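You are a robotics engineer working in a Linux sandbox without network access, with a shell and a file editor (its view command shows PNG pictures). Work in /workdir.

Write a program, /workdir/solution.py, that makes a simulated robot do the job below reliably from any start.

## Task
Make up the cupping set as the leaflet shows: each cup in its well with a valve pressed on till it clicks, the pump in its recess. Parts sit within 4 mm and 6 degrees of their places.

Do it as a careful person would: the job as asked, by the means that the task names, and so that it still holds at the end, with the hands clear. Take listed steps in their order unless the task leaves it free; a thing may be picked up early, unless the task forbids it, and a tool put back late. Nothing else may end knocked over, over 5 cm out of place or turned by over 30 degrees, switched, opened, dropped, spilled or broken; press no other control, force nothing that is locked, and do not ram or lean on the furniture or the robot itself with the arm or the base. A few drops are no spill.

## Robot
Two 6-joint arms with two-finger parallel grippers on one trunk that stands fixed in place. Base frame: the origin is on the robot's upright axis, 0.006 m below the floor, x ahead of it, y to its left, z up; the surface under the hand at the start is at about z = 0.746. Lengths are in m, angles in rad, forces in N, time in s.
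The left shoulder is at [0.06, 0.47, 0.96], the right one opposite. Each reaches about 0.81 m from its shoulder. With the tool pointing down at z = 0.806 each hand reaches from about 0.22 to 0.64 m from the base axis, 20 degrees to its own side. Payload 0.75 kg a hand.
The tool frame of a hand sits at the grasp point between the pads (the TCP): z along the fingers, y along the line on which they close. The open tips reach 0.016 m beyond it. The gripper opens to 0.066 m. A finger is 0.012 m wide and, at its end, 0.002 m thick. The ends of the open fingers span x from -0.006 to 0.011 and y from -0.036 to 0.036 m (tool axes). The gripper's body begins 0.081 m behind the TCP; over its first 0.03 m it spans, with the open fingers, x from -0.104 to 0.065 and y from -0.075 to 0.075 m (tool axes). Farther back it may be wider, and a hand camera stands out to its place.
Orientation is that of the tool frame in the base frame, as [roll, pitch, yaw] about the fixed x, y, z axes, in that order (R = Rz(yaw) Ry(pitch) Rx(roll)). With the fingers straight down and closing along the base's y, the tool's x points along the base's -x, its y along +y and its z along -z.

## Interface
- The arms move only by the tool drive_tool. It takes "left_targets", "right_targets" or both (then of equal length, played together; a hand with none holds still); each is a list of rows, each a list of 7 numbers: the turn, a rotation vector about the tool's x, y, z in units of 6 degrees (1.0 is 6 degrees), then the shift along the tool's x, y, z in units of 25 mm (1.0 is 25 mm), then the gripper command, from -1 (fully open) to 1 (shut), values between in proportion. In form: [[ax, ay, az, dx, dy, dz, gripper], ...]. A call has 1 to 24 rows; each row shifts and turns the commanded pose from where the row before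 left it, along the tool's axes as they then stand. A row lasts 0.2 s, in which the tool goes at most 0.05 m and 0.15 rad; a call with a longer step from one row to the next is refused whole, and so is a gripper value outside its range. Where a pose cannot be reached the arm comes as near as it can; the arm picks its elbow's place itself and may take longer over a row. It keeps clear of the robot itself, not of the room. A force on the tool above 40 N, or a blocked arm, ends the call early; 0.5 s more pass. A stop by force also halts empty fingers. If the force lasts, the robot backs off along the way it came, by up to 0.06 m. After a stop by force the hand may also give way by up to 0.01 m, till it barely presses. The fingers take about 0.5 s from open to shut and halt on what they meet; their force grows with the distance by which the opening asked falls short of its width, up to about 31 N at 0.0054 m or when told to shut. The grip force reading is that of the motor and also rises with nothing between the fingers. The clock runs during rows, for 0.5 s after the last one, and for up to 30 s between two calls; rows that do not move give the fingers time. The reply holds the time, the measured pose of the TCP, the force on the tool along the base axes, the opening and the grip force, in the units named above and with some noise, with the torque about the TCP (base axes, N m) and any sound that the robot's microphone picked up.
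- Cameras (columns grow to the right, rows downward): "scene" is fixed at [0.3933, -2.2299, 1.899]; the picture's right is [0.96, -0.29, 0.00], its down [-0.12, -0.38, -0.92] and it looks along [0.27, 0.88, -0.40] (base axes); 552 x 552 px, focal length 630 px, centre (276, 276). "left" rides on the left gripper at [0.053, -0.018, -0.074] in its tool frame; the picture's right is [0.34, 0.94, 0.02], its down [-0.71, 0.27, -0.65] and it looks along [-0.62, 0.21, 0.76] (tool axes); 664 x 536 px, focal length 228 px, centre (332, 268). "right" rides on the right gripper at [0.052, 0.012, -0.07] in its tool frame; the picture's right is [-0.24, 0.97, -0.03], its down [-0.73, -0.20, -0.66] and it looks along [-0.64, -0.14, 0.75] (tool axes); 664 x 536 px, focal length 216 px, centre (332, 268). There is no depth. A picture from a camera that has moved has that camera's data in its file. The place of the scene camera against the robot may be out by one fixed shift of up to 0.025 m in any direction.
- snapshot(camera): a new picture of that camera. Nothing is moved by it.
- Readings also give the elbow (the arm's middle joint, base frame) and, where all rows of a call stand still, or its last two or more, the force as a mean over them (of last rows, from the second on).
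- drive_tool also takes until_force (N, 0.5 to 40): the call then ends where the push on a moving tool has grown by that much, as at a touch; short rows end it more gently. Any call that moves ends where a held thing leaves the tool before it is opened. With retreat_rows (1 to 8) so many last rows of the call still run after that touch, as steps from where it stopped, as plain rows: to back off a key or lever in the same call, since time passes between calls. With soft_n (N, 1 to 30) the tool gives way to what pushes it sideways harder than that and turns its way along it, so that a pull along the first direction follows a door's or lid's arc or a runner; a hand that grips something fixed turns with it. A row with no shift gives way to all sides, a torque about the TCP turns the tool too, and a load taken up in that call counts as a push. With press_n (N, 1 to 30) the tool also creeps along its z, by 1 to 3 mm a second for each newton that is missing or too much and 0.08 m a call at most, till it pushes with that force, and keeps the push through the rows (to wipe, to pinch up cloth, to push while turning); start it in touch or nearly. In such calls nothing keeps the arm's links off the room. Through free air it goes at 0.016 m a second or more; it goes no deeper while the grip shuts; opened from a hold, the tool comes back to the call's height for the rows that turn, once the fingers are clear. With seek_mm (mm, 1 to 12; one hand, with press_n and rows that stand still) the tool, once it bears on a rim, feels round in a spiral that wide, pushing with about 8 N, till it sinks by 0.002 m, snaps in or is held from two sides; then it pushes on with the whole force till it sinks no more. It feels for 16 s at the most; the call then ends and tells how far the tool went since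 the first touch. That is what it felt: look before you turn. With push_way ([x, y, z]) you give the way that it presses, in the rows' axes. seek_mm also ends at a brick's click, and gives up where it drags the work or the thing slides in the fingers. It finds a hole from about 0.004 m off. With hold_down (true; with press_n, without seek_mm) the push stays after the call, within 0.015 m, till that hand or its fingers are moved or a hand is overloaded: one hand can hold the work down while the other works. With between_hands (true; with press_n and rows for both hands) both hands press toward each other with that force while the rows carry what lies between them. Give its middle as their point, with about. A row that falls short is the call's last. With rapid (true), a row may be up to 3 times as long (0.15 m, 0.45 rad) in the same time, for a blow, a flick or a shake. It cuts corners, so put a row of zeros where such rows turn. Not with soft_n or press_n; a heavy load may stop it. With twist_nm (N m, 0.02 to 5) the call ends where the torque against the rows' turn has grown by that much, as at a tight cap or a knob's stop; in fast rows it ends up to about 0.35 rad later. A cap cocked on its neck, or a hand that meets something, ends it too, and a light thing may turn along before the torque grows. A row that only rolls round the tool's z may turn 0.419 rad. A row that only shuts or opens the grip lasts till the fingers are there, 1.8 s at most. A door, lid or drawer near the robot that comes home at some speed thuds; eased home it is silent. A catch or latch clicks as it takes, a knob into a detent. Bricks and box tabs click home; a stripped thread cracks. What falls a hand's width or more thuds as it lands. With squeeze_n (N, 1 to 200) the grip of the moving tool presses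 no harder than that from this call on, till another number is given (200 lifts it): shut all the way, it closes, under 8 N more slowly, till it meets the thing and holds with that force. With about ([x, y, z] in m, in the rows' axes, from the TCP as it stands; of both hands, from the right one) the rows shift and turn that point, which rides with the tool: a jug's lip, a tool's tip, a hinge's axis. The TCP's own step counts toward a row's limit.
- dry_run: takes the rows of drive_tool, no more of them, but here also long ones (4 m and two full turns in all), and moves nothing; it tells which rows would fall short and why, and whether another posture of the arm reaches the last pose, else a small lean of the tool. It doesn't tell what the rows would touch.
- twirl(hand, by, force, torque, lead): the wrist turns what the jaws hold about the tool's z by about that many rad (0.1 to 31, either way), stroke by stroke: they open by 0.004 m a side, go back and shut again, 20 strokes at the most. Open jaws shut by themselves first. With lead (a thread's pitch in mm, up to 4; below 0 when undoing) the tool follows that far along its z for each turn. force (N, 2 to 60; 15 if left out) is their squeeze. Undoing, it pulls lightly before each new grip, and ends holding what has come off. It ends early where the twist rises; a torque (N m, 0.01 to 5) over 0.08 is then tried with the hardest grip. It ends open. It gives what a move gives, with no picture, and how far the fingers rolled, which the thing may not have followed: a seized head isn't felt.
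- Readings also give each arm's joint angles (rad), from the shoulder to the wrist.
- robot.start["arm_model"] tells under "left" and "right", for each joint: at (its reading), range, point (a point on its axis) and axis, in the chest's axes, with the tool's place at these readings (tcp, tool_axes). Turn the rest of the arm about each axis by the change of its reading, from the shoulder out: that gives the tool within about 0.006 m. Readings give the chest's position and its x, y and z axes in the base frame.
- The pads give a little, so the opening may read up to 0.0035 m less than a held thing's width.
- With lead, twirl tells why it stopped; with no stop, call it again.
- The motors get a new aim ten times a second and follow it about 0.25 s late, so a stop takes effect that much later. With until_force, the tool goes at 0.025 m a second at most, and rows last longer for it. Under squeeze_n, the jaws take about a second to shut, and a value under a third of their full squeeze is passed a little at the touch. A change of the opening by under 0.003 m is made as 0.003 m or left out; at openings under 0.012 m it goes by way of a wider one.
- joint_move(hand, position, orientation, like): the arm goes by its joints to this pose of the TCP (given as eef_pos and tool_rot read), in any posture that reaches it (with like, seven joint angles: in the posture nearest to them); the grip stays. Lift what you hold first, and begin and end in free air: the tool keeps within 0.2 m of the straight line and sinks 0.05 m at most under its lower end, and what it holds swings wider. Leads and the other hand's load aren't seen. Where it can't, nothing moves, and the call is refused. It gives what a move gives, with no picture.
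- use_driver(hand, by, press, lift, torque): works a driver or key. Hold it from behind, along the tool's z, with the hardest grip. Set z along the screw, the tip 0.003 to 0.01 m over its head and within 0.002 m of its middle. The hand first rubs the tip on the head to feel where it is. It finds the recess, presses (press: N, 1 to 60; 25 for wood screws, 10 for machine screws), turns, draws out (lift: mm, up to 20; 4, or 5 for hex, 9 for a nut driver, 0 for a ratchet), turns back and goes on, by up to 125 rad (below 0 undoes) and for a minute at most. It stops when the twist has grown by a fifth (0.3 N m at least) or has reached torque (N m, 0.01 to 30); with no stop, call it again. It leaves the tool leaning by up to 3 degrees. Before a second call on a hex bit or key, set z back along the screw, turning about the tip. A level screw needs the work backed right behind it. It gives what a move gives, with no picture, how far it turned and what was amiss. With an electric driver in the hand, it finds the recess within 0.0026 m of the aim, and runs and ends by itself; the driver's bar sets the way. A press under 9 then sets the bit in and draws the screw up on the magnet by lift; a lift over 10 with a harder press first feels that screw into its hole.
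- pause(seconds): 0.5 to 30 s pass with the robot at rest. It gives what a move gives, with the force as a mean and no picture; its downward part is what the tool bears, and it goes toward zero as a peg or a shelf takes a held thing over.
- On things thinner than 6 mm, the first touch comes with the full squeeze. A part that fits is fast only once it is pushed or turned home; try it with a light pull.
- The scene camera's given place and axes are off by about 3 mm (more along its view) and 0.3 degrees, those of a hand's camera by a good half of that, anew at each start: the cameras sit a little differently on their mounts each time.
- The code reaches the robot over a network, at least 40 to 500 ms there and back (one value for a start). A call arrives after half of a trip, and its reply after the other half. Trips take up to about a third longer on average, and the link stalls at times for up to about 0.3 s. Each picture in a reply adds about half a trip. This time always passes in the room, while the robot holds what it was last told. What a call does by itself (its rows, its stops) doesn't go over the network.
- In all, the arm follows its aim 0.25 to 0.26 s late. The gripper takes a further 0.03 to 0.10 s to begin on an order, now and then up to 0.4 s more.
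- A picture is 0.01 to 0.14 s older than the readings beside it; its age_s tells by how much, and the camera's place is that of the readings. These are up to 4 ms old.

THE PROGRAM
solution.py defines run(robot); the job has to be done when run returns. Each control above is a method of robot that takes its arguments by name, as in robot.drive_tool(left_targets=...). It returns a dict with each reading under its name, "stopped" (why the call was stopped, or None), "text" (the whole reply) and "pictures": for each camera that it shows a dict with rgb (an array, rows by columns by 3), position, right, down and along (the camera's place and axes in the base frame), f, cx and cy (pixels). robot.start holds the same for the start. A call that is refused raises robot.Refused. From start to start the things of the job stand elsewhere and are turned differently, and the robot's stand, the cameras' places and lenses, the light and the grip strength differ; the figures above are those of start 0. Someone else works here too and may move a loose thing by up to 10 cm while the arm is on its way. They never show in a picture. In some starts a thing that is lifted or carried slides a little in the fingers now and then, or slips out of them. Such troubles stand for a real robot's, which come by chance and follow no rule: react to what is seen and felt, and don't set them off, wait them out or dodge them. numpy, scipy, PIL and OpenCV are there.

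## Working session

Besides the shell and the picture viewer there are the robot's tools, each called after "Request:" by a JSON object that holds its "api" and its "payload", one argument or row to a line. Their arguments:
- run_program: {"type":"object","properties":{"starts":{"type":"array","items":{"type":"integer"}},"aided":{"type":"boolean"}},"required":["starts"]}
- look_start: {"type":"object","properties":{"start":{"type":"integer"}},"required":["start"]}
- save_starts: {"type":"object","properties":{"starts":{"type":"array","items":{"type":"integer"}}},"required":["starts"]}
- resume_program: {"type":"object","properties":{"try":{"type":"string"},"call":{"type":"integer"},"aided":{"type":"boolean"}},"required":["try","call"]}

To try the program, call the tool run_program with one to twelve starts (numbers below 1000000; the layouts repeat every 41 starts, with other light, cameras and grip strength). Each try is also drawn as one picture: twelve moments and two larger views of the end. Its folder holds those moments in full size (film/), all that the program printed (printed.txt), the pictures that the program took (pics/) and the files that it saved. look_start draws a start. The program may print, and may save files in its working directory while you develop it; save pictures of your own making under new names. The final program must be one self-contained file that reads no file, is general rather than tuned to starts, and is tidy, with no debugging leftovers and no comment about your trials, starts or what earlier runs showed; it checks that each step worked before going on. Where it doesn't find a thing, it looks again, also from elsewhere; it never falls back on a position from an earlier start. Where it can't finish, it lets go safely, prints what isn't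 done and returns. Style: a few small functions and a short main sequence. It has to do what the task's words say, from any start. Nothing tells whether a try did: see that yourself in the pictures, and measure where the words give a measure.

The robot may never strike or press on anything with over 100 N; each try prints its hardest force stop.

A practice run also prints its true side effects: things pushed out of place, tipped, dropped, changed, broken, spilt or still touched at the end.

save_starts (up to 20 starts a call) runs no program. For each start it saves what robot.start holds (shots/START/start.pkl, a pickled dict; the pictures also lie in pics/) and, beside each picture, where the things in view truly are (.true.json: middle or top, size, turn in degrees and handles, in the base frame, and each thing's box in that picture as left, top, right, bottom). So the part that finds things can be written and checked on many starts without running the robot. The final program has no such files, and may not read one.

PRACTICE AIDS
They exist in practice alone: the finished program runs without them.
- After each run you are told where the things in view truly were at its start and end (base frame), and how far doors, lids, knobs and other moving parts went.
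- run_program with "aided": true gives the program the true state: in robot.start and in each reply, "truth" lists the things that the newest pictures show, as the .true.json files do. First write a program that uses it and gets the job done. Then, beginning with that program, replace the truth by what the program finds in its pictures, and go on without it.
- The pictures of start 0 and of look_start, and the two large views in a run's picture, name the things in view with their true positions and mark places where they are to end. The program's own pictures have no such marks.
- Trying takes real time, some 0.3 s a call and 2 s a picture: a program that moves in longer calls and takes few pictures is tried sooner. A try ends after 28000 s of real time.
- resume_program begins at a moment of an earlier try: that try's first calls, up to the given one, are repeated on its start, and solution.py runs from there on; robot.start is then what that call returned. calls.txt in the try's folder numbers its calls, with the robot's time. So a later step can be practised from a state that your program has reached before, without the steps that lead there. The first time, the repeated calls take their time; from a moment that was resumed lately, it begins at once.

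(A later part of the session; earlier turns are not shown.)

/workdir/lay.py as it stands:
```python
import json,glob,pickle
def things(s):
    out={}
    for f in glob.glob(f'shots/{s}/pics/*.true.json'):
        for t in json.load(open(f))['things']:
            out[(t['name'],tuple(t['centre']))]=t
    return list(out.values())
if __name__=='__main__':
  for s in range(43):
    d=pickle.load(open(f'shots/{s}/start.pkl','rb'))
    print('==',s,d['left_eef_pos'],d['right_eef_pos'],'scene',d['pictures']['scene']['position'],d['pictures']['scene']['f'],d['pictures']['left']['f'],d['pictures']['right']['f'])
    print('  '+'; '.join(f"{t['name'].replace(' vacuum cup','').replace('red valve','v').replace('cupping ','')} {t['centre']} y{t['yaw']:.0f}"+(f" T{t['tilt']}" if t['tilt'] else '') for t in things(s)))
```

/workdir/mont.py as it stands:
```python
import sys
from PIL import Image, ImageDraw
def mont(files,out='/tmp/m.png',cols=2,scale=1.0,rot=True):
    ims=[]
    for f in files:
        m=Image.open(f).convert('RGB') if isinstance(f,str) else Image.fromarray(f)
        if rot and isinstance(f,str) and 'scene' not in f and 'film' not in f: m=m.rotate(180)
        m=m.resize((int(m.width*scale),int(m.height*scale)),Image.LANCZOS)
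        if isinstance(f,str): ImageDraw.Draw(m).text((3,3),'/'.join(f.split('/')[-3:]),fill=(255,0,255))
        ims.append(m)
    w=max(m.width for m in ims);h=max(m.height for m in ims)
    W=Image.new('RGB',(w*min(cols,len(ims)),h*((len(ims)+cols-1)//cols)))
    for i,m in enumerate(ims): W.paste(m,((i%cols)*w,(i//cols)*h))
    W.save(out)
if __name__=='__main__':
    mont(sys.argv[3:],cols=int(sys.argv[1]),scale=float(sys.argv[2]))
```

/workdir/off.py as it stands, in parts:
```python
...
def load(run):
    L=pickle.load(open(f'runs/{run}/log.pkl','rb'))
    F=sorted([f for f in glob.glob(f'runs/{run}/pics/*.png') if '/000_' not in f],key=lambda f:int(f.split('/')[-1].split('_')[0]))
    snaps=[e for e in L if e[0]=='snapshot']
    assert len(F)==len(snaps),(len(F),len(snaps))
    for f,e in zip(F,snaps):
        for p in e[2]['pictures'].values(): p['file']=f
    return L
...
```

```bash
cd /workdir && cat src/50_bench.py src/60_plan.py src/70_find.py
```

```text
# ---------------------------------------------------------------- the bench

BOARD = 0.009
LEAFLET = np.array([[-0.32, 0.17, -0.1], [0.4, 0.55, 0.25]])    # the room it stands in somewhere, in the holder's frame
GAZE = 0.25    # the angle from the fingers' direction at which a hand's camera sees best


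def read_map(layer, points):
    return ndimage.map_coordinates(layer, np.moveaxis(points[..., :2] - MAP[0, 0, :2], -1, 0) / CELL, order=1)


def depth_in(region):
    """For each cell of a map, how far it lies inside a region."""
    return cv2.distanceTransform(np.uint8(region), cv2.DIST_L2, cv2.DIST_MASK_PRECISE).clip(0, 1000) * CELL


class Bench:
    """The two arms and what they have seen of the table and the things on it."""

    def __init__(self, robot):
        self.sounds = []
        self.arms = [Arm(robot, side, self.sounds) for side in ('left', 'right')]
        self.holder, self.parts = None, [Part(kind) for kind in CUPS + [VALVE] * 5 + [PUMP]]
        self.seen, self.bare = np.zeros((2,) + MAP.shape[:2])
        # Maps of the distance to a board or the table's edge, to that edge alone, and to the leaflet.
        self.room, self.inland, self.to_leaflet = np.zeros((3,) + MAP.shape[:2])
        self.green = {}

    def other(self, arm):
        return self.arms[arm is self.arms[0]]

    def nearest(self, point):
        return min(self.arms, key=lambda arm: length(arm.base[:3, 3] - point))

    def table(self):
        return self.holder[2, 3] - HOLDER[2]

    def learn_green(self, views):
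        """Note the hue that the table has, beside the holder, in one camera's views; then chart them."""
        border, outward = BORDER
        beside = carry(self.holder, (border + 0.035 * outward)[abs(outward[:, 1]) > 0.5])
        hues = [view.hue(view.project(beside))[view.shows(view.project(beside))] for view in views]
        self.green[views[0].arm] = np.median(np.vstack(hues), 0)
        for view in views:
            self.chart(view)

    def chart(self, view):
        """Note where a view shows the table top.

        What covers it counts as a board if it is larger than a valve, and as the leaflet if it may be that.
        """
        points = MAP + (self.table() + BOARD) * UP
        pixels = view.project(points)
        steepness = unit(view.pose[:3, 3] - points)[..., 2]
        weight = view.shows(pixels) * (steepness > 0.55) * (steepness / length(view.pose[:3, 3] - points)) ** 4
        self.seen += weight
        self.bare += weight * (length(view.hue(pixels) - self.green[view.arm]) < 0.055)
        steps = np.arange(-13, 14) * CELL
        tile = (abs(grid(steps, steps) @ self.holder[:2, :2]).max(1) < 0.018).reshape(27, 27).astype(np.uint8)
        covered = cv2.morphologyEx(np.uint8(self.bare <= 0.3 * self.seen), cv2.MORPH_CLOSE, np.ones((3, 3)))
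        free = cv2.morphologyEx(covered, cv2.MORPH_OPEN, tile) == 0
        self.room, self.inland = depth_in(free), depth_in(ndimage.binary_fill_holes(free))
        suspect = ~free & (box_gap(carry(inverse(self.holder), points), *LEAFLET) < 0.02)
        self.to_leaflet = depth_in(depth_in(suspect) < 0.05) - 0.05

    def part_in(self, seat):
        return next((part for part in self.parts if part.seat is seat), None)

    def settle(self):
        """Give the seated parts the poses of their seats; a valve has none while its cup is astray."""
        for part in self.parts:
            if part.seat:
                part.pose = self.holder @ part.seat.pose if self.part_in(part.seat.under or part.seat) else None

    def part_gaps(self, points, ignore=None):
        """How far each point is from the nearest part or the leaflet."""
        leaflet = np.maximum(box_gap(carry(inverse(self.holder), points), *LEAFLET), read_map(self.to_leaflet, points))
        parts = [part for part in self.parts if part.pose is not None and part is not ignore]
        return np.min([leaflet] + [part.gaps(points) for part in parts], 0)

    def gaps(self, points, ignore=None):
        """How far each point is from the robot's trunk, the table and whatever is on it."""
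        local, height = carry(inverse(self.holder), points), points[..., 2] - self.table()
        to_holder = box_gap(local, -HOLDER, HOLDER * [1, 1, 0])
        near = to_holder < 0.005
        to_holder[near] = np.maximum(to_holder[near], np.minimum(inside_hollows(local[near]), local[near][:, 2] + DEPTH))
        to_board = np.maximum(read_map(self.room, points) - CELL, height - BOARD)
        return np.min([trunk_gaps(points), height, to_board, to_holder, self.part_gaps(points, ignore)], 0)

    def clearance(self, arm, q):
        """For each row of joint angles, the gap left between the hand with its load and everything else."""
        points, other = arm.body(q), self.other(arm)
        to_other, _ = KDTree(other.body(other.joints())).query(points, distance_upper_bound=0.06)
        return np.minimum(self.gaps(points), to_other - 0.03).min(-1)

    def route(self, arm, goal, margin):
        """The postures along a short, clear way to joint angles. A load is kept low, so that it cannot fall far."""
        def blocked(a, b):
            steps = np.linspace(stops[a], stops[b], int(abs(stops[a] - stops[b]).max() / 0.04) + 2)
            from_ends = length(arm.forward(steps)[:, None, :3, 3] - tips[0, :2, 0])
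            needed = (room[:2] - 0.002 + 0.2 * np.maximum(0, from_ends - 0.03)).min(1)
            return (self.clearance(arm, steps) < np.minimum(margin, needed)).any()

        stops = np.vstack([arm.joints(), goal, arm.detours(arm.joints(), goal)])
        room = self.clearance(arm, stops)
        stops = stops[(room > margin / 2) | (np.arange(len(stops)) < 2)]
        tips = arm.forward(np.linspace(stops[:, None], stops, 4))[..., :3, 3]
        ways = length(np.diff(tips, axis=0)).sum(0) + 0.05 * abs(stops[:, None] - stops).max(-1) + 0.02
        costs = ways * (np.mean((tips[..., 2] - self.table()) ** 3, 0) if arm.part else 1)
        while True:
            _, onward = dijkstra(costs, indices=1, return_predecessors=True)
            way = [0]
            while way[-1] not in (1, -9999):
                way.append(onward[way[-1]])
            if way[-1] != 1:
                return []
            barred = next((leg for leg in zip(way, way[1:]) if blocked(*leg)), None)
            if not barred:
                return list(stops[way[1:]])
            costs[barred] = costs[barred[::-1]] = np.inf

    def travel(self, arm, goal):
        route = self.route(arm, goal, 0.025) or self.route(arm, goal, 0.008)
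        dbg('route', arm.side, bool(arm.part), [round((arm.forward(q)[2, 3] - self.table()) * 1000) for q in [arm.joints()] + route])
        if not route:
            raise Setback(f'no free way for the {arm.side} arm')
        stride = 0.018 if arm.part else 0.035
        for q in route:
            try:
                arm.move(q, stride)
            except Stall:    # as may happen where the wrist passes through straight
                arm.jump(arm.reading())
                arm.move(q, stride)

    def park(self, arm):
        if abs(arm.joints() - PARKED).max() > 0.15:
            self.travel(arm, PARKED)

    def view(self, arm, target, distance, around=0., height=1., roll=0.):
        """Look at a point from as nearly as the arm can: this far around from its own side, this high (rad)."""
        toward = target - arm.base[:3, 3]
        options = grid(np.linspace(-1.5, 1.5, 13), np.linspace(0.3, 1.5, 7), np.linspace(-2.1, 2.1, 7),
                       [1, 1.25, 1.6, 2.1, 3])
        poses = (shift(*target) @ turn('z', np.arctan2(toward[1], toward[0]) + options[:, 0])
                 @ turn('y', np.pi / 2 + options[:, 1]) @ turn('z', options[:, 2]) @ shift(z=-distance * options[:, 3])
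                 @ turn('y', GAZE) @ shift(*-arm.mount[:3, 3]))
        q, cost = arm.postures(poses)
        cost = 0.2 * cost + (options - [around, height, roll, 0.7]) ** 2 @ [0.6, 1, 0.1, 0.4]
        order = np.argsort(cost)[:np.isfinite(cost).sum()]
        for at in range(0, len(order), 20):
            batch = q[order[at:at + 20]]
            clear = batch[self.clearance(arm, batch) > 0.022]
            if len(clear):
                self.travel(arm, clear[0])
                view = arm.look()
                if arm in self.green:
                    self.chart(view)
                return view
        raise Setback(f'the {arm.side} arm finds no place to look from')


# ---------------------------------------------------------------- planning

PLAY = 0.008    # how much wider than a part the fingers open
Plan = collections.namedtuple('Plan', 'cost part arm width pick place seat')


def squared(arm, kind, pose):
    """A part's pose; a round part is spun so that its y axis is level and, if it stands, across the arm's reach."""
    z = pose[:3, 2]
    y = unit(np.cross(z, (pose - arm.base)[:3, 3] * [1, 1, 0] if abs(z[2]) > 0.7 else -UP))
    return pose if kind is PUMP else frame(pose[:3, 3], np.c_[np.cross(y, z), y, z])


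def let_go_pose(bench, seat):
    """Where a part is let go; the pump a little high, as the fingers do not fit into its recess."""
    return shift(z=0.005 * (seat is PUMP_SEAT)) @ bench.holder @ seat.pose


def tool_costs(bench, arm, part, tools, width, rough=False):
    """How awkward and cramped each of some tool poses is around a part.

    A rough cost heeds only the table and the trunk. After failures with the part, tighter poses will do.
    """
    costs, downward = np.full(tools.shape[:-2], np.inf), (tools[..., 2, 2] < -0.25) & (abs(tools[..., 2, 1]) < 0.6)
    costs[downward] = arm.postures(tools[downward])[1] + 3 * tools[downward][:, 2, 1] ** 2
    costs[costs > 4] = np.inf
    hand = hand_points(width + PLAY)
    hand = hand[ConvexHull(hand).vertices] if rough else hand
    points = carry(tools[np.isfinite(costs)], hand)
    gaps = np.minimum(points[..., 2] - bench.table(), trunk_gaps(points)) if rough else bench.gaps(points, part)
    ease = ((gaps + 0.0007 * min(part.failures, 5)) / (0.003 + 0.12 * (FINGERTIP[2] - hand[:, 2]))).min(-1)
    costs[np.isfinite(costs)] += np.where(ease > 0.1, 2 * np.maximum(0, 1 - ease) ** 2, np.inf)
    return costs


def grip_costs(bench, part, pose, rough=False):
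    """For each arm, the cost of each grip on a part at a pose, and the tool's best pose for it."""
    kind, table = part.kind, {}
    onto_table = shift(z=max(0, bench.table() + 0.001 - carry(pose, kind.skin)[:, 2].min()))
    for arm in bench.arms:
        tools = squared(arm, kind, pose) @ kind.spins @ kind.grips[:, None]
        costs = np.zeros(tools.shape[:2])
        for width in np.unique(kind.widths):
            alike = kind.widths == width
            costs[alike] = tool_costs(bench, arm, part, onto_table @ tools[alike], width, rough)
        best = range(len(costs)), costs.argmin(1)
        table[arm] = costs[best] + kind.drawbacks / 2, tools[best]
    return table


def best_leg(part, starts, stops, seat=None):
    """The cheapest way for one grip to take a part from one pose to another, given the grip costs at both.

    After a failure with the part, other grips get their turn.
    """
    legs = []
    for arm in starts:
        way = length((starts[arm][1] - stops[arm][1])[:, :3, 3])
        extra = part.kind.seating_drawbacks if seat else 0.5 + 0.5 * part.moves ** 2 + (part.kind.drawbacks > 1) * 2 * way
        costs = starts[arm][0] + stops[arm][0] + extra
        grip = (costs + 0.4 * part.failures * chance.random(len(costs))).argmin()
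        legs.append(Plan(costs[grip], part, arm, part.kind.widths[grip], starts[arm][1][grip], stops[arm][1][grip], seat))
    return min(legs, key=first)


def spare_poses(bench, part):
    """Poses in which a part can be put down on the bare table, within easy reach of both arms or of one."""
    kind, spots = part.kind, MAP[::17, ::17][bench.room[::17, ::17] > 0.04] + (bench.table() + 0.001) * UP
    spots = spots[bench.part_gaps(spots + 0.02 * UP, part) > 0.05]
    reaches = np.array([length(spots - arm.base[:3, 3]) for arm in bench.arms])
    for_both, for_one = reaches.max(0), abs(reaches - 0.5) + 0.5 * length(spots - bench.holder[:3, 3])
    spots = spots[np.union1d(np.argsort(for_both)[:16], np.argsort(for_one)[:, :4])]
    poses = np.array([pose for spot in spots for pose in resting_poses(kind, spot, 12)]).reshape(-1, 4, 4)
    skins = carry(poses, kind.skin) + 0.004 * UP
    return poses[(bench.gaps(skins, part).min(1) > 0.002) & (bench.part_gaps(skins, part).min(1) > 0.03)]


def plan_move(bench, parts, seat, direct=True):
    """The best move of one of some parts: straight to a seat, or to a spot from where another grip gets it there."""
    def by_way_of(pose, rough):
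        stops = grip_costs(bench, part, pose, rough)
        leg = best_leg(part, picks[part], stops)
        risk = 15 * max(0, 0.09 - read_map(bench.inland, pose[None, :3, 3])[0])
        return leg._replace(cost=leg.cost + risk + min(best_leg(part, stops, ends, seat).cost, 9))

    def lowest(table):
        return min(costs.min() for costs, _ in table.values())

    picks = {part: grip_costs(bench, part, part.pose) for part in parts}
    ends = grip_costs(bench, parts[0], let_go_pose(bench, seat))
    plans = [best_leg(part, picks[part], ends, seat) for part in parts]
    plans = [plan if direct else plan._replace(cost=np.inf) for plan in plans]
    for part in sorted(parts, key=lambda part: lowest(picks[part])):
        if min(plans, key=first).cost > lowest(picks[part]) + lowest(ends) + 1.2:
            poses = sorted(spare_poses(bench, part), key=lambda pose: by_way_of(pose, True).cost)
            plans += [by_way_of(pose, False) for pose in poses[:4] + poses[4:40:6]]
    return min(plans, key=first)


# ---------------------------------------------------------------- finding things

def spot_holder(bench):
    """Sweep the table from on high until a camera shows the holder; gives that arm."""
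    for swing, arm in itertools.product((0.8, 0.25, 1.2, -0.3, 0.55, 0), bench.arms):
        arm.move(PARKED + [swing * arm.sign[0], 0.15, -0.2, 0, -0.35, 0])
        view = arm.look()
        seen_from = sight_holder(view)
        if seen_from is not None:
            bench.holder, _ = calibrate(bench.arms, [(view, seen_from)])
            return arm
        arm.move(PARKED)
    raise Setback('the holder is not in sight')


def find_holder(bench):
    """Locate the holder and calibrate both arms on it."""
    finder = spot_holder(bench)
    for distance in (0.3, 0.26, 0.34):
        sightings = []
        for arm in (finder, bench.other(finder)):
            bench.park(bench.other(arm))
            for wish in ((0, 1, 0), (-1, 1.1, 1.4), (0, 1.5, 0), (1, 1.1, -1.4), (0.5, 0.7, 0), (-0.75, 0.7, 0)):
                view = bench.view(arm, bench.holder[:3, 3], distance, *wish)
                seen_from = sight_holder(view, bench.holder)
                if seen_from is not None:
                    sightings.append((view, seen_from))
                    bench.holder, agree = calibrate(bench.arms, sightings)
        views = {arm: [view for view, _ in sightings if view.arm is arm] for arm in bench.arms}
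        dbg('holder', len(sightings), agree.sum(), bench.holder[:3, 3] * 1000, [arm.error * 1000 for arm in bench.arms])
        if min(map(len, views.values())) >= 3 and (~agree).sum() <= 1:
            for view, seen_from in sightings:
                view.pose = bench.holder @ seen_from
            for arm in bench.arms:
                bench.learn_green(views[arm])
            return
    raise Setback('the looks at the holder do not agree')


def follow_holder(bench, arm):
    """Find the holder again with a free hand, in case it has been moved."""
    for wish in ((0, 1.1), (-0.7, 0.9), (0.7, 0.9)):
        view = bench.view(arm, bench.holder[:3, 3], 0.32, *wish)
        seen_from = sight_holder(view, bench.holder)
        if seen_from is not None:
            x, y, *_, yaw = difference(bench.holder, view.pose @ inverse(seen_from))
            bench.holder = bench.holder @ shift(x, y) @ turn('z', yaw)
            dbg('holder moved', x, y, yaw)
            bench.settle()
            return


def recognise(bench, parts, views):
    """Give each of some parts of one family the pose in which the views show it, or None."""
    kinds, options = list(dict.fromkeys(part.kind for part in parts)), []
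    for part in parts:
        part.pose = None
    spots = likely_spots(kinds[len(kinds) // 2], views, bench.table() + BOARD)
    for spot in spots[bench.part_gaps(spots) > 0][:len(parts) + 3]:
        on_holder = (abs(carry(inverse(bench.holder), spot)) < HOLDER)[:2].all()
        options += identify(kinds, np.r_[spot[:2], bench.table() + (0.018 if on_holder else 0.006)], views)
    options += [(*best_fit(VALVE, [bench.holder @ seat.pose], views, 0.004), VALVE) for seat in VALVE_SEATS
                if VALVE in kinds and bench.part_in(seat.under) and not bench.part_in(seat)]
    for score, pose, kind in sorted(options, key=first, reverse=True):
        waiting = [part for part in parts if part.kind is kind and part.pose is None]
        if score > 0.68 and waiting and bench.part_gaps(carry(pose, [kind.middle * UP])) > 0.003:
            waiting[0].pose = pose
            dbg('found', kind.name, round(score, 2), pose[:3, 3] * 1000, pose[:3, 2].round(2).tolist())


def seek(bench, parts, near):
    """Look for some parts, first near a point and then wherever they have been looked for least."""
    families = [[part for part in parts if part.kind in kinds] for kinds in (CUPS, [PUMP], [VALVE])]
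    targets = np.vstack([near, carry(bench.holder, grid(np.arange(-0.55, 0.6, 0.1), np.arange(-0.2, 0.2, 0.09), [0]))])
    remoteness, views = length(targets - near), []
    for reach in np.linspace(0.1, 0.25, 8):
        target = targets[remoteness.argmin()]
        remoteness += 3 * reach * np.exp(-(length(targets - target) / reach) ** 2)
        arm = bench.nearest(target)
        bench.park(bench.other(arm))
        views += [bench.view(arm, target, 0.27, around, 1.15, -around) for around in chance.normal((-1, 1), 0.3)]
        for family in families:
            if any(part.pose is None for part in family):
                recognise(bench, family, views)
        if all(part.pose is not None for part in parts):
            return


def refine(part, views, slack, guesses=(), fresh=None):
    """Update a part's pose from close views; it is lost if they, or a fresh one among them, do not show it."""
    kind, part.last_seen = part.kind, part.middle()
    score, pose = best_fit(kind, [part.pose, *guesses], views, slack)
    dbg('refine', kind.name, round(score, 2), round(match(kind, pose, views[-1:]), 2), (pose - part.pose)[:3, 3] * 1000, pose[:3, 2].round(2).tolist())
    keep('refine', kind, pose, views)
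    part.pose = pose if score > 0.5 and (not fresh or match(kind, pose, [fresh]) > 0.35) else None
    if part.pose is None:
        raise Setback(f'the {kind.name} is not where it was expected')
    heading, tilt = np.arctan2(pose[1, 2], pose[0, 2]), np.arccos(pose[2, 2])
    for at_rest in (0, np.pi / 2) if kind is VALVE else (0,):
        if abs(tilt - at_rest) < (0.17 if kind is VALVE else 0.11):
            guess = shift(*part.middle()) @ turn('z', heading) @ turn('y', at_rest) @ shift(z=-kind.middle)
            part.pose = fit(kind, guess, views, 0.002, (0.01, 0.01, 1e-4, 1e-4))


def offset(kind, pose, goal):
    """How far either end of a part is from a goal at most: sideways, and up or down."""
    ends = np.outer([0, kind.height], UP)
    off = carry(pose, ends) - carry(goal, ends)
    return np.array([length(off[:, :2]).max(), abs(off[:, 2]).max()])


def register(bench, views):
    """Line views up with the holder where it shows well enough; tells whether it did in any."""
    lined_up = False
    for view in views:
        rough, view.lowest = view.pose, bench.holder[2, 3]
        for reaches in ((6, 4, 3, 2), (18, 12, 8, 5, 3, 2)):
            share = align(view, bench.holder, reaches, (0.001, 0.002))
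            dbg('register', view.arm.side, round(share, 2), (view.pose @ inverse(rough) @ bench.holder - bench.holder)[:3, 3] * 1000)
            if share > 0.45:
                lined_up = True
                break
            view.pose = rough
    return lined_up


def sits_in(bench, part, seat):
    """Whether a part, as last seen, is home in a seat."""
    dbg('CONFIRM', seat.name, offset(part.kind, part.pose, bench.holder @ seat.pose) * 1000)
    return (offset(part.kind, part.pose, bench.holder @ seat.pose) < [0.007, 0.0045]).all()


def confirm(bench, seat, views):
    """Check that the views show a seat's part in it. If not, it counts as loose, or a valve's cup does."""
    part, suspect = bench.part_in(seat), bench.part_in(seat.under or seat)
    part.pose, suspect.seat = bench.holder @ seat.pose, None
    refine(part, views, 0.003)
    if not sits_in(bench, part, seat):
        raise Setback(f'{seat.name} is not in place')
    suspect.seat = seat.under or seat
```

```bash
cd /workdir && cat src/80_job.py; cat dev.py; cat build.py; cat ed.py; cat s.sh n.sh
```

```text
# ---------------------------------------------------------------- handling

def pick(bench, plan, views):
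    """Take a part with the planned grip, after a last look at it from above."""
    arm, part, kind = plan.arm, plan.part, plan.part.kind
    grip = inverse(squared(arm, kind, part.pose)) @ plan.pick
    bench.park(bench.other(arm))
    bench.travel(arm, arm.posture(raised(plan.pick, 0.05)))
    view = arm.look()
    refine(part, views + [view], 0.003, fresh=view)
    tool, arm.opening = squared(arm, kind, part.pose) @ grip, plan.width + PLAY
    arm.place(raised(tool, 0.012 + kind.radius), stride=0.02)
    short = arm.place(raised(tool, -0.001, 0.004 if kind in CUPS else 0), tries=4)[2]
    dbg('at pick', (arm.pose() - tool)[:3, 3] * 1000, arm.sensed('force'))
    if short > 0.006:
        raise Setback(f'the fingers do not get down beside the {kind.name}')
    if arm.bears_down():
        arm.push((arm.sensed('force')[2] - 6) * UP)
    arm.open_to(0, squeeze_n=kind.squeeze)
    dbg('shut', arm.sensed('opening'), plan.width, arm.sensed('grasp_force'))
    arm.span, part.pose = float(arm.sensed('opening')), None
    if not min(plan.width, 2 * kind.radius) - 0.0045 < arm.span < plan.width + 0.002:
        arm.open_to(arm.span + PLAY)
        raise Setback(f'the fingers did not close on the {kind.name}')
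    arm.part, arm.hold, arm.taken_at = part, inverse(grip), shift(z=0.001) @ arm.pose()
    arm.lift(0.05)


def release(arm):
    """Let go of the held part and lift the hand off it."""
    part, arm.part = arm.part, None
    part.pose = arm.pose() @ arm.hold
    arm.open_to(float(arm.sensed('opening')) + PLAY + 0.003)
    arm.lift(0.035 + part.kind.radius)
    arm.opening = FULL_OPENING


def measure_hold(arm, views, correction):
    """See how the part lies in the fingers, where it may have slid or swung."""
    kind, tool = arm.part.kind, correction @ arm.pose()
    unturned = best_fit(kind, [tool @ arm.hold], views, 0.004, (0.003, 0.003, 1e-4, 1e-4))
    swung = tool @ shift(*kind.pinch) @ turn('y', np.linspace(-0.8, 0.8, 7)) @ shift(*-kind.pinch) @ arm.hold
    turned = best_fit(kind, swung, views, 0.007, (0.006, 0.006, 0.3, 1e-4))
    score, pose = turned if turned[0] > max(unturned[0] + 0.06, 0.55) else unturned
    dbg('held', [round(match(kind, pose, [v]), 2) for v in views], round(unturned[0], 2), round(turned[0], 2), (pose - tool @ arm.hold)[:3, 3] * 1000, np.degrees(turned[1] - tool @ arm.hold)[:3, 2], 'TURNED' * (pose is turned[1]))
    keep('held', kind, pose, views)
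    if score < 0.35:
        raise Setback(f'the {kind.name} does not show in the fingers')
    arm.hold = inverse(tool) @ pose


def set_down(bench, arm, tool):
    """Put the held part on the table, with the tool at about this pose."""
    bench.travel(arm, arm.posture(raised(tool, 0.045)))
    arm.place(shift(z=0.015) @ tool, stride=0.02)
    arm.place(tool, tries=1, free=False)
    dbg('set down', (arm.pose() - tool)[:3, 3] * 1000, arm.sensed('force'))
    release(arm)


def aim_at(bench, arm, seat):
    """Look at the held part and its seat with both cameras; gives the part's goal as the arm reckons."""
    views = [arm.look(), bench.other(arm).look()]
    rough, goal = views[0].pose, let_go_pose(bench, seat)
    views[1].hide_fingers(arm, inverse(arm.pose()) @ views[1].pose)
    if not register(bench, views):
        follow_holder(bench, bench.other(arm))
        raise Setback('the holder is not where it was')
    correction = views[0].pose @ inverse(rough)
    if seat.under:
        cup = bench.part_in(seat.under)
        cup.pose = fit(cup.kind, bench.holder @ seat.under.pose, views, 0.002, (0.004, 0.002, 0.02, 1e-4))
        dbg('cup', [round(match(cup.kind, cup.pose, [v]), 2) for v in views], (cup.pose - bench.holder @ seat.under.pose)[:3, 3] * 1000)
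        keep('cup', cup.kind, cup.pose, views)
        if max(match(cup.kind, cup.pose, [view]) for view in views) < 0.3:
            cup.seat = None
            raise Setback(f'{seat.under.name} has left its well')
        goal = shift(*carry(cup.pose, COLLAR * UP))
    measure_hold(arm, views, correction)
    held, goal = arm.pose() @ arm.hold, inverse(correction) @ goal
    across = carry(inverse(goal), goal[:3, 3] + held[:3, 0])
    spin = np.arctan2(across[1], across[0])
    return goal @ turn('z', np.pi * round(spin / np.pi) if seat is PUMP_SEAT else spin)


def press(arm):
    """Push the held valve down, harder and harder until it clicks, and ease off again."""
    slack = arm.command
    for _ in range(14):
        if arm.clicked() or arm.sensed('force')[2] > 33:
            break
        arm.push(-4.5 * UP)
    dbg('pressed', _, arm.sensed('force'), arm.clicked())
    arm.drive(arm.rows(arm.command, slack, 0.01))
    arm.command = slack
    return arm.clicked()


def slide_in(bench, arm, seat):
    """Lower the held part into or onto its seat. Whenever it catches, lift it and aim anew, a little to one side."""
    def go_to(height, **options):
        return arm.place(shift(z=height) @ aim, arm.hold, seat is not PUMP_SEAT, **options)[2]

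    def sinks_to(height, play):
        short = go_to(height, tries=1, stride=0.003, free=False)
        dbg('sinks', round(1000 * (short + height), 1), arm.sensed('force')[2])
        return short < play

    bench.sounds.clear()
    for attempt in range(10):
        aim = aim_at(bench, arm, seat)
        if not attempt or offset(seat.kind, arm.pose() @ arm.hold, aim)[0] > 0.004:
            go_to(seat.depth + 0.005)
            aim = aim_at(bench, arm, seat)
        aim = shift(*0.0006 * np.sqrt(attempt) * circle(8)[3 * attempt % 8]) @ aim
        go_to(seat.depth + 0.002, tries=4)
        dbg('above', (arm.pose() @ arm.hold - aim)[:3, 3] * 1000, arm.joints().round(2).tolist())
        sunk = all(map(sinks_to, (seat.depth - 0.006, 0), (0.0047, 0.006) if seat.under else (0.0035, 0.004)))
        dbg('lowered', sunk, (arm.pose() @ arm.hold - aim)[:3, 3] * 1000, arm.sensed('force'))
        if sunk and seat.under:
            aim = aim_at(bench, arm, seat)
            dbg('offset', offset(seat.kind, arm.pose() @ arm.hold, aim) * 1000)
            sunk = offset(seat.kind, arm.pose() @ arm.hold, aim).max() < 0.0065 and press(arm)
        if sunk or arm.clicked():
            return
        dbg('CAUGHT')
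        arm.lift(seat.depth + 0.005 - (arm.pose() @ arm.hold - aim)[2, 3])
    raise Setback(f'{seat.name} does not go in')


def put_in(bench, plan):
    """Carry the held part to its seat while the other hand watches, let go, and check it."""
    arm, seat, watcher = plan.arm, plan.seat, bench.other(plan.arm)
    bench.travel(arm, arm.posture(shift(z=seat.depth + 0.02) @ plan.place))
    goal = shift(z=0.005) @ plan.place @ arm.hold
    bench.view(watcher, carry(goal, seat.kind.middle * UP), 0.15 + 0.4 * seat.kind.height, 0, 0.5 if seat.under else 0.8)
    try:
        slide_in(bench, arm, seat)
    except Setback:
        if not arm.clicked():
            raise
    plan.part.seat = seat
    release(arm)
    arm.open_to(FULL_OPENING)
    views = [arm.look(), watcher.look()]
    register(bench, views)
    confirm(bench, seat, views)


def recover(bench):
    """After a setback: raise both hands, and put back whatever one of them still holds."""
    for arm in bench.arms:
        if bench.holder is not None and arm.pose()[2, 3] < bench.table() + 0.13:
            arm.lift(0.05)
        arm.jump(arm.reading())
        arm.open_to(0 if arm.part else FULL_OPENING)
    for arm in bench.arms:
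        if arm.part:
            bench.park(bench.other(arm))
            set_down(bench, arm, arm.taken_at)


# ---------------------------------------------------------------- the job

def choose_move(bench, seat):
    """The next move for a seat, as the part to take, its seat, and whether it may go there already."""
    loose = [part for part in bench.parts if not part.seat]
    family = [part for part in loose if part.kind in (CUPS if seat.kind in CUPS else [seat.kind])]
    lost = [part for part in family if part.pose is None]
    if lost:
        seek(bench, family if seat.kind in CUPS and lost[0].failures > 1 else lost, lost[0].last_seen)
    parts = [part for part in family if part.kind is seat.kind and part.pose is not None]
    if not parts:
        raise Setback(f'no {seat.kind.name} is in sight')
    plan = plan_move(bench, [part for part in parts if part.failures == min(part.failures for part in parts)], seat)
    others = [(part.gaps(plan.part.middle()[None]), part) for part in loose if part.pose is not None]
    gap, neighbour = min((other for other in others if other[1] is not plan.part), key=first, default=(1, None))
    if plan.cost > 3.5 and gap < 0.04:
        its_seat = next(seat for seat in SEATS if seat.kind is neighbour.kind and not bench.part_in(seat))
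        aside = plan_move(bench, [neighbour], its_seat, direct=False)
        if aside.cost + 2 * neighbour.failures < plan.cost:
            return aside, its_seat, False
    return plan, seat, True


def move_part(bench, part, seat, direct, looker):
    """Look closely at a part, then take it to its seat or to a spot on the way there."""
    bench.park(bench.other(looker))
    views = [bench.view(looker, part.middle(), 0.15 + 0.5 * part.kind.height, around, 1.1, -around) for around in (-1, 1)]
    spot = np.r_[part.middle()[:2], carry(part.pose, part.kind.skin)[:, 2].min()]
    refine(part, views, 0.008, resting_poses(VALVE, spot, 10) if part.kind is VALVE else ())
    if not seat.under and sits_in(bench, part, seat):
        part.seat = seat
        return
    plan = plan_move(bench, [part], seat, direct)
    dbg('PLAN', seat.name, round(plan.cost, 2), plan.arm.side, 'final' if plan.seat else 'relay', plan.width, 'tilts', [round(np.degrees(np.arccos(-t[2, 2])) * -np.sign(t[2, 0])) for t in (plan.pick, plan.place)], plan.pick[:3, 3] * 1000, plan.place[:3, 3] * 1000)
    if plan.cost == np.inf:
        raise Setback(f'there is no way to grip the {part.kind.name}')
    pick(bench, plan, views)
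    if plan.seat:
        put_in(bench, plan)
    else:
        set_down(bench, plan.arm, plan.place)
        part.moves += 1
        part.failures += part.moves > 2


def advance(bench, seat):
    """Bring a part one move nearer to a seat, or its neighbour out of its way."""
    if any(arm.part for arm in bench.arms):
        raise Setback('a hand is still full')
    bench.settle()
    plan, seat, direct = choose_move(bench, seat)
    try:
        move_part(bench, plan.part, seat, direct, plan.arm if plan.cost < np.inf else bench.nearest(plan.part.middle()))
    except TROUBLES:
        plan.part.failures += 1
        raise


def attempt(bench, step, *arguments):
    """Take a step and tell whether it worked; if it did not, get ready for another."""
    try:
        step(bench, *arguments)
        return True
    except TROUBLES as setback:
        print(f'Setback: {setback}.')
        dbg('SETBACK', setback)
    for _ in range(4):
        with contextlib.suppress(*TROUBLES):
            recover(bench)
            break
        dbg('SETBACK in recover')
    return False


def fill(bench):
    """Fill the seats: cups, valves, pump. Those hardest to reach go first; one that gives trouble waits a turn."""
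    def priority(seat):
        place = carry(bench.holder, seat.pose[:3, 3])
        return SEATS.index(seat) // len(CUPS), setbacks[seat] // 2, -length(place - bench.nearest(place).base[:3, 3])

    setbacks = dict.fromkeys(SEATS, 0)
    for _ in range(6 * len(SEATS)):
        waiting = [seat for seat in SEATS if not bench.part_in(seat) and setbacks[seat] < 8
                   and (not seat.under or bench.part_in(seat.under))]
        if not waiting:
            return
        seat = min(waiting, key=priority)
        setbacks[seat] += not attempt(bench, advance, seat)


def survey(bench):
    """Find the holder, then the valves and the pump, then the cups, looking first beside the holder's ends."""
    for arm in bench.arms:
        arm.jump(PARKED)
    find_holder(bench)
    for part in bench.parts:
        part.last_seen = carry(bench.holder, [-0.32 if part.kind in CUPS else 0.33, 0, 0])
    for parts in (bench.parts[len(CUPS):], bench.parts[:len(CUPS)]):
        seek(bench, parts, parts[0].last_seen)


def inspect(bench):
    """Look the whole set over; a part that does not show in its seat counts as loose again."""
    views = []
    for arm in bench.arms:
        bench.park(bench.other(arm))
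        views.append(bench.view(arm, bench.holder[:3, 3] + 0.02 * UP, 0.22, 0, 1))
    if not register(bench, views):
        follow_holder(bench, bench.arms[1])
        raise Setback('the holder is not where it was')
    for seat in [seat if bench.part_in(seat) else seat.under for seat in VALVE_SEATS] + [PUMP_SEAT]:
        if bench.part_in(seat.under or seat):
            with contextlib.suppress(Setback):
                confirm(bench, seat, views)


def withdraw(bench):
    for arm in bench.arms:
        bench.park(arm)


def run(robot):
    bench = Bench(robot)
    if any(attempt(bench, survey) for _ in range(3)):
        for _ in range(3):
            fill(bench)
            if any(attempt(bench, inspect) for _ in range(3)) and all(map(bench.part_in, SEATS)):
                break
        any(attempt(bench, withdraw) for _ in range(3))
    undone = [seat.name for seat in SEATS if not bench.part_in(seat)]
    print('Not in place: ' + ', '.join(undone) + '.' if undone else 'The set is made up.')

# ================= DEV
import pickle, time, traceback, sys
np.set_printoptions(precision=1, suppress=True, linewidth=220)
LOG = []
TRUTH = {}
class Recorder:
    def __init__(self, robot):
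        self._robot = robot; self.Refused = robot.Refused
        self.start = {k: v for k, v in robot.start.items() if k != 'truth'}
        LOG.append(('start', {}, robot.start))
    def __getattr__(self, name):
        def call(**kw):
            try:
                r = getattr(self._robot, name)(**kw)
            except self.Refused as e:
                LOG.append((name, kw, 'refused ' + str(e))); raise
            LOG.append((name, kw, dict(r, pictures={k: dict(p, rgb=None) for k, p in (r.get('pictures') or {}).items()})))
            return {k: v for k, v in r.items() if k != 'truth'}
        return call
NOTES = []
def dbg(*a):
    if a[0] == 'SETBACK' and sum('SETBACK' in n for n in NOTES) > 14: raise RuntimeError('too many setbacks')
    NOTES.append(f'[{len(LOG)-1}] ' + ' '.join(' '.join(map(str, a)).replace('np.float64', '').replace('array', '').split()))
    if globals().get('LOUD'): print(NOTES[-1])
KEPT = []
def keep(tag, kind, pose, views):
    T = [t for e in LOG[-2:] if isinstance(e[2], dict) for t in e[2].get('truth') or [] if kind.name.split()[0] in t['name'].split()[:2] and 'board' not in t['name']]
    if T and NOTES:
        c = carry(pose, kind.height / 2 * UP); t = min(T, key=lambda t: length(c - t['centre']))
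        NOTES[-1] += f" | true {((c - t['centre']) * 1000).round().astype(int).tolist()} T{t['tilt']}"
    if globals().get('KEEP'): KEPT.append((len(LOG) - 1, tag, kind, pose, [(v, v.pose) for v in views]))
def sounds(arm):
    return {k: v for k, v in arm.reply.items() if v and not k.startswith(('left_', 'right_', 'chest', 'time', 'text', 'pictures'))}
_run = run
def run(robot):
    t = time.process_time()
    try:
        _run(Recorder(robot))
    except Exception:
        print(traceback.format_exc()[-(60 if 'too many' in traceback.format_exc()[-40:] else 1500):])
    finally:
        print('cpu', round(time.process_time() - t), 'calls', len(LOG))
        if not getattr(robot, '__dict__', {}).get('replay'):
            out = []
            for name, kw, r in LOG:
                if isinstance(r, dict) and r.get('pictures'):
                    r = dict(r, pictures={k: dict(p, rgb=None) for k, p in r['pictures'].items()})
                out.append((name, kw, r))
            open('notes.txt', 'w').write('\n'.join(NOTES) + '\n')
            pickle.dump(out, open('log.pkl', 'wb'))
import sys,glob,re
def source(dev=True,extra=None):
    s=''.join(open(f).read() for f in sorted(glob.glob('/workdir/src/[0-9]*.py')))
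    if dev: return s+(open(extra).read() if extra else '')+open('/workdir/dev.py').read()
    return re.sub(r'(?m)^ *(dbg|keep)\(.*\n','',s).rstrip()+'\n'
if __name__=='__main__':
    open('/workdir/solution.py','w').write(source(sys.argv[1]=='dev',*sys.argv[2:]))
def edit(p,*pairs):
    import glob
    p=glob.glob(f'/workdir/src/{p}_*.py')[0] if isinstance(p,int) else p
    s=open(p).read()
    for a,b in pairs:
        if isinstance(a,tuple): i=s.index(a[0]);j=s.index(a[1],i) if a[1] else len(s);s=s[:i]+b+s[j:]
        else:
            assert a in s,(p,a);s=s.replace(a,b)
    open(p,'w').write(s)
for r in "$@"; do echo "== $r"; grep -E "PLAN|CAUGHT|SETBACK|pressed" runs/$r/notes.txt | sed -E 's/tilts (\[[^]]*\]).*/\1/; s/PLAN the //; s/valve on the/V/; s/ cup//; s/pressed ([0-9]+) \[.* ([0-9.]+) ?\]/p\1 \2N/; s/ final//; s/ 0\.0[0-9]+ \[/ [/' | tr '\n' ';' | cut -c1-2500; echo; done
# n.sh run lo hi [exclude]
awk -F'[][]' -v a=$2 -v b=$3 '$2>=a && $2<=b' runs/$1/notes.txt | grep -Ev "${4:-register}" | cut -c1-150
```

```bash
cd /workdir && cat rp.py; grep -l slipped runs/*/notes.txt | while read f; do echo $f $(grep slipped $f | cut -c1-60); done; cat t26.py; ls; ls runs | tr '\n' ' '
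```

```text
import sys,off
from t3 import *
def replay(run_,stop=None,loud=False):
    off.KEEP=True;off.LOUD=loud;off.LOG.clear();off.KEPT.clear();off.NOTES.clear();L=load(run_)
    init=View.__init__
    def ini(s,arm,p): init(s,arm,p);s.rgb=p['rgb']
    View.__init__=ini
    try: off.run(Replay(L,stop))
    except End as e: print('end',e)
    View.__init__=init
    return L
def show(lo,hi,tags=None,size=330,cols=5,pad=.9):
    ims=[]
    for i,tag,k,P,W in off.KEPT:
        if lo<=i<=hi and (not tags or tag in tags):
            for v,pose in W:
                v.pose=pose;im=crop(v,k,P,size,pad=pad*(1.6 if k is VALVE else .8));cv2.putText(im,f'{i} {tag} {v.arm.side}',(3,14),0,.5,(255,0,0),1);ims.append(im)
    mont(ims,cols=cols)
if __name__=='__main__':
    lo,hi=int(sys.argv[2]),int(sys.argv[3]);replay(sys.argv[1],hi)
    print('\n'.join(n for n in off.NOTES if lo<=int(n[1:n.index(']')])<=hi and len(sys.argv)>5))
    show(lo,hi,sys.argv[4].split(',') if len(sys.argv)>4 and sys.argv[4]!='-' else None)
runs/020_start17/notes.txt [82] SETBACK the medium cup slipped out of the fingers
runs/020_start65/notes.txt [130] SETBACK the medium cup slipped out of the fingers
import sys
from off import *
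def crops(run,name,lo,hi,n,size=260,r=70):
    L=load(run);out=[]
    for i,e in enumerate(L):
        if e[0]=='snapshot' and lo<=i<=hi:
            T=[t for t in e[2].get('truth') or [] if name in t['name']]
            if not T: continue
            h,p=pic(e);s=carry(inverse(camera_pose(p)),T[0]['centre']);px=s[:2]/s[2]*p['f']+[p['cx'],p['cy']]
            im=cv2.resize(cv2.getRectSubPix(p['rgb'],(2*r,2*r),tuple(map(float,px))),(size,size),interpolation=cv2.INTER_CUBIC);cv2.putText(im,f'{i} {length(s):.2f}',(3,14),0,.5,(255,0,0),1);out.append((length(s),im))
    return [o[1] for o in sorted(out,key=first)[:n]]
if __name__=='__main__':
    mont(crops('020_start65','medium',131,240,10)+crops('020_start17','medium',83,190,10),cols=5)
    R=[]
    for s in range(41):
        T=lay.things(s);H=[t for t in T if 'holder' in t['name']][0];M=shift(*H['centre'])@turn('z',np.radians(H['yaw']))
        for t in T:
            if 'leaflet' in t['name']: R.append([*carry(inverse(M),t['centre'])*1000,t['yaw']-H['yaw'],*np.array(t['size'])*1000])
    R=np.array(R);print(len(R),R.min(0),R.max(0))
a1.py
a10.py
a11.py
a2.py
a3.py
a4.py
a5.py
a6.py
a7.py
a8.py
a9.py
build.py
c.py
cal.pkl
close0.pkl
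dev.py
e_.py
ed.py
lay.py
mem.py
mock.sh
mont.py
n.sh
off.py
pics
rp.py
runs
s.sh
shots
solution.py
src
src018
src019
src020
start0
t1.py
t10.py
t11.py
t12.py
t13.py
t14.py
t15.py
t16.py
t17.py
t18.py
t19.py
t2.py
t20.py
t21.py
t22.py
t23.py
t24.py
t25.py
t26.py
t27.py
t3.py
t4.py
t5.py
t6.py
t7.py
t8.py
t9.py
tr.py
v.py
x1.py
x2.py
xlib.py
zoom.py
004_start0 005_start0 006_start0 006_start10 006_start16 006_start22 007_start0 007_start21 008_start12 008_start21 008_start27 008_start3 008_start39 008_start5 009_start12 010_start12 011_start12 011_start3 012_start12 012_start3 013_start0 013_start13 013_start29 014_start0 014_start10 014_start13 014_start21 015_start0 015_start10 015_start13 015_start21 016_start1 016_start23 016_start27 016_start37 016_start39 016_start5 016_start51 016_start54 017_start23 018_start2 018_start20 018_start24 018_start34 018_start53 018_start64 018_start68 018_start70 019_start105 019_start17 019_start22 019_start25 019_start31 019_start35 019_start4 019_start6 019_start65 019_start7 019_start8 019_start9 020_start17 020_start25 020_start28 020_start33 020_start6 020_start65 020_start7 020_start9 
```

```bash
cd /workdir && bash n.sh 020_start17 70 135 | head -40; echo; bash n.sh 020_start65 120 175 | head -30; head -c 1200 runs/020_start17/calls.txt
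```

```text
[74] at pick [ 0.5 -0.3 -1.6] [-5.9 1.3 0.8]
[75] shut 0.0425 0.044 13.1
[82] SETBACK the medium cup slipped out of the fingers
[134] SETBACK no medium cup is in sight

[120] refine medium cup 0.94 0.93 [-1.6 -0.6 -0.4] [0.0, -0.01, 1.0] | true [4, -2, 1] T0
[120] CONFIRM the medium cup [412.7 1.2]
[120] PLAN the medium cup 0.54 left relay 0.044 tilts [-21, -21] [460.4 271.6 787.3] [272.3 13.1 780.5]
[123] refine medium cup 0.92 0.87 [0.1 0.1 0.1] [0.0, -0.0, 1.0] | true [4, -2, 1] T0
[125] at pick [-0. 0.3 -1.5] [ 0.3 -0.6 1. ]
[126] shut 0.0418 0.044 12.4
[130] SETBACK the medium cup slipped out of the fingers
1 1.9 s joint_move
2 3.6 s joint_move
3 7.1 s drive_tool
4 7.2 s snapshot
5 10.8 s drive_tool
6 11.0 s snapshot
7 16.3 s drive_tool
8 16.4 s snapshot
9 22.2 s drive_tool
10 23.2 s drive_tool
11 23.4 s snapshot
12 28.2 s drive_tool
13 28.3 s snapshot
14 32.9 s drive_tool
15 33.0 s snapshot
16 37.6 s drive_tool
17 37.8 s snapshot
18 42.4 s drive_tool
19 47.1 s drive_tool
20 47.2 s snapshot
21 53.5 s drive_tool
22 53.6 s snapshot
23 58.0 s drive_tool
24 58.1 s snapshot
25 64.1 s drive_tool
26 65.6 s drive_tool
27 65.7 s snapshot
28 70.5 s drive_tool
29 70.6 s snapshot
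30 75.5 s drive_tool
31 75.6 s snapshot
32 81.1 s drive_tool
33 81.2 s snapshot
34 87.0 s drive_tool
35 88.9 s drive_tool
36 89.0 s snapshot
37 98.0 s drive_tool
38 99.5 s drive_tool
39 99.6 s snapshot
40 105.4 s drive_tool
41 106.7 s drive_tool
42 106.8 s snapshot
43 114.2 s drive_tool
44 116.1 s drive_tool
45 116.2 s snapshot
46 122.0 s drive_tool
47 124.1 s drive_tool
48 124.2 s snapshot
49 131.0 s drive_tool
50 134.7 s drive_tool
51 134.8 s snapshot
52 140.6 s drive_tool
53 141.9 s drive_tool
54 142.0 s snapshot
55 149.0 s drive_tool
56 151.1 s drive_tool
57 151.2 s snapshot
58 157.1 s drive_tool
59 158.3 s drive_too
```

```bash
cd /workdir && cat off.py t3.py; python3 - <<'E'
import pickle,glob
for f in sorted(glob.glob('runs/*/log.pkl')):
    try: L=pickle.load(open(f,'rb'))
    except Exception as e: print(f,e);continue
    for i,(n,k,r) in enumerate(L):
        if isinstance(r,dict) and r.get('stopped') and 'left the tool' in r['stopped']: print(f,i,r['time_s'],r['stopped'][:80])
E
grep -il "slip" runs/*/printed.txt; ls runs/020_start17
```

```text
import pickle,glob,json,time
from PIL import Image
from build import source
exec(source(True))
from mont import mont
import lay
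def load(run):
    L=pickle.load(open(f'runs/{run}/log.pkl','rb'))
    F=sorted([f for f in glob.glob(f'runs/{run}/pics/*.png') if '/000_' not in f],key=lambda f:int(f.split('/')[-1].split('_')[0]))
    snaps=[e for e in L if e[0]=='snapshot']
    assert len(F)==len(snaps),(len(F),len(snaps))
    for f,e in zip(F,snaps):
        for p in e[2]['pictures'].values(): p['file']=f
    return L
def pic(e):
    (h,p),=e[2]['pictures'].items()
    return h,dict(p,rgb=np.array(Image.open(p['file']).convert('RGB')))
class End(BaseException): pass
class Replay:
    class Refused(Exception): pass
    def __init__(s,L,stop=None): s.L=L;s.i=0;s.start=L[0][2];s.replay=True;s.stop=stop or len(L)-1
    def __getattr__(s,name):
        def call(**kw):
            s.i+=1
            if s.i>s.stop or s.L[s.i][0]!=name: raise End(s.i)
            e=s.L[s.i]
            if isinstance(e[2],str): raise s.Refused(e[2])
            if name=='snapshot':
                h,p=pic(e);return dict(e[2],pictures={h:p})
            return e[2]
        return call
def views(L,bench,lo=0,hi=10**9):
    out=[];last=L[0][2]
    for i,e in enumerate(L[1:hi+1],1):
        if e[0]=='snapshot':
            if i<lo: continue
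            h,p=pic(e);arm=bench.arms[h=='right'];arm.reply=last;v=View(arm,p);v.i=i;v.rgb=p['rgb'];v.truth=e[2].get('truth');out.append(v)
        elif isinstance(e[2],dict): last=e[2]
    return out
def recal(V):
    for v in V: v.pose=v.calibrated(v.arm.error,v.arm.mount)
from t2 import *
def prep(run_,n=8):
    L=load(run_);R=Replay(L);b=Bench(R)
    for a in b.arms:a.reset()
    V=views(L,b);S=[]
    for v in V[:-n]:
        recal([v]);x=sight_holder(v,b.holder)
        if x is not None:S.append((v,x));b.holder=calibrate(b.arms,S)
    recal(V);return L,b,V,S
def crop(v,k,P,size=300,tint=None,pad=.7,items=None):
    px=v.project(carry(P,k.skin));c=(px.min(0)+px.max(0))/2;r=max(15,np.ptp(px,axis=0).max()*pad);s=size/2/r
    M=np.array([[-s,0,size/2+c[0]*s],[0,-s,size/2+c[1]*s]]);im=cv2.warpAffine(v.rgb,M,(size,size),flags=cv2.INTER_CUBIC)
    if tint:
        t=TINTS[tint](*np.moveaxis(cv2.warpAffine(v.image,M,(size,size)),-1,0));lo,hi=np.percentile(t,[2,98]);im=np.repeat(np.clip((t-lo)/(hi-lo+1e-6)*255,0,255)[...,None],3,2).astype(np.uint8)
    else:
      for k,P in items or [(k,P)]:
        for pts,n,name in k.outline(v,P):
            for p in v.project(pts)@M[:,:2].T+M[:,2]:
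                if abs(p).max()<1e4: cv2.circle(im,(int(round(p[0])),int(round(p[1]))),1,(255,0,255),-1)
    return im
if __name__=='__main__':
  ims=[]
  for r in('008_start27','008_start39','008_start5','008_start3'):
    L,b,V,S=prep(r);T=truths(L);H=[t for t in T if 'holder' in t['name']][0];M=b.holder@inverse(shift(*H['centre'])@shift(z=.011)@turn('z',np.radians(H['yaw'])))
    for k in(CUPS[0],CUPS[3]):
        t=[t for t in T if k.name.split()[0] in t['name']][0];P=M@shift(*t['centre'])@shift(z=-.032);W=V[-8:-4];P=fit(k,P,W,(.03,.01,.3));print(r,k.name,match(k,P,W))
        for v in W[:3]: ims+=[crop(v,k,P,260),crop(v,k,P,260,'clear')]
  mont(ims,cols=6)
runs/020_start17/printed.txt
runs/020_start65/printed.txt
calls.txt
film
film.png
log.pkl
notes.txt
pics
printed.txt
solution.pyTraceback (most recent call last):
  File "<stdin>", line 5, in <module>
ValueError: too many values to unpack (expected 3)
```

```bash
cd /workdir && python3 - <<'E'
import pickle,glob
for f in sorted(glob.glob('runs/*/log.pkl')):
    try: L=pickle.load(open(f,'rb'))
    except Exception as e: print(f,e);continue
    for i,e in enumerate(L):
        r=e[2] if len(e)>2 else None
        if isinstance(r,dict) and r.get('stopped') and 'left the tool' in r['stopped']: print(f,i,r['time_s'],r['stopped'][:80])
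E
for r in runs/019*; do echo $r $(head -c 300 $r/printed.txt | tr '\n' ' '); done
```

```text
runs/019_start105 Setback: the left arm fell short of its aim. Setback: the medium cup is not where it was expected. Setback: the valve is not where it was expected. The set is made up. cpu 198 calls 730
runs/019_start17
runs/019_start22 The set is made up. cpu 156 calls 528
runs/019_start25
runs/019_start31 Setback: the large cup is not where it was expected. The set is made up. cpu 172 calls 645
runs/019_start35 Setback: the pump is not in place. Setback: the pump is not in place. The set is made up. cpu 213 calls 743
runs/019_start4 The set is made up. cpu 183 calls 610
runs/019_start6
runs/019_start65 Setback: the broad cup is not where it was expected.
runs/019_start7
runs/019_start8 Setback: the large cup is not where it was expected. The set is made up. cpu 136 calls 540
runs/019_start9 Setback: stopped in row 6 (left hand): the held thing left the tool; the commanded pose is now the measured one. The set is made up. cpu 143 calls 585Traceback (most recent call last):
  File "<stdin>", line 6, in <module>
KeyError: 2
```

```bash
cd /workdir && python3 - <<'E'
import pickle,glob
for f in sorted(glob.glob('runs/*/log.pkl')):
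    try: L=pickle.load(open(f,'rb'))
    except Exception as e: print(f,e);continue
    for i,e in enumerate(L):
        r=e[2] if isinstance(e,tuple) and len(e)>2 else None
        if isinstance(r,dict) and r.get('stopped') and 'left the tool' in r['stopped']: print(f,i,r['time_s'],r['stopped'][:80])
E
grep -l "left the tool" runs/*/printed.txt; df -h /workdir | tail -1
```

```text
runs/012_start3/log.pkl 583 1104.7 stopped in row 7 (right hand): the held thing left the tool; the commanded pose 
runs/014_start0/log.pkl 546 1231.9 stopped in row 14 (left hand): the held thing left the tool; the commanded pose 
runs/014_start0/log.pkl 1410 3062.8 stopped in row 6 (right hand): the held thing left the tool; the commanded pose 
runs/014_start13/log.pkl 410 794.4 stopped in row 7 (right hand): the held thing left the tool; the commanded pose 
runs/014_start13/log.pkl 775 1570.2 stopped in row 8 (left hand): the held thing left the tool; the commanded pose i
runs/015_start13/log.pkl 555 1058.5 stopped in row 10 (right hand): the held thing left the tool; the commanded pose
runs/019_start9/log.pkl 52 137.1 stopped in row 6 (left hand): the held thing left the tool; the commanded pose i
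runs/020_start17/log.pkl 80 211.4 stopped in row 12 (left hand): the held thing left the tool; the commanded pose 
runs/020_start65/log.pkl 128 335.1 stopped in row 11 (left hand): the held thing left the tool; the commanded pose 
runs/012_start3/printed.txt
runs/014_start13/printed.txt
runs/015_start13/printed.txt
runs/019_start9/printed.txt
/dev/vda        252G  6.6G   75G   9% /
```

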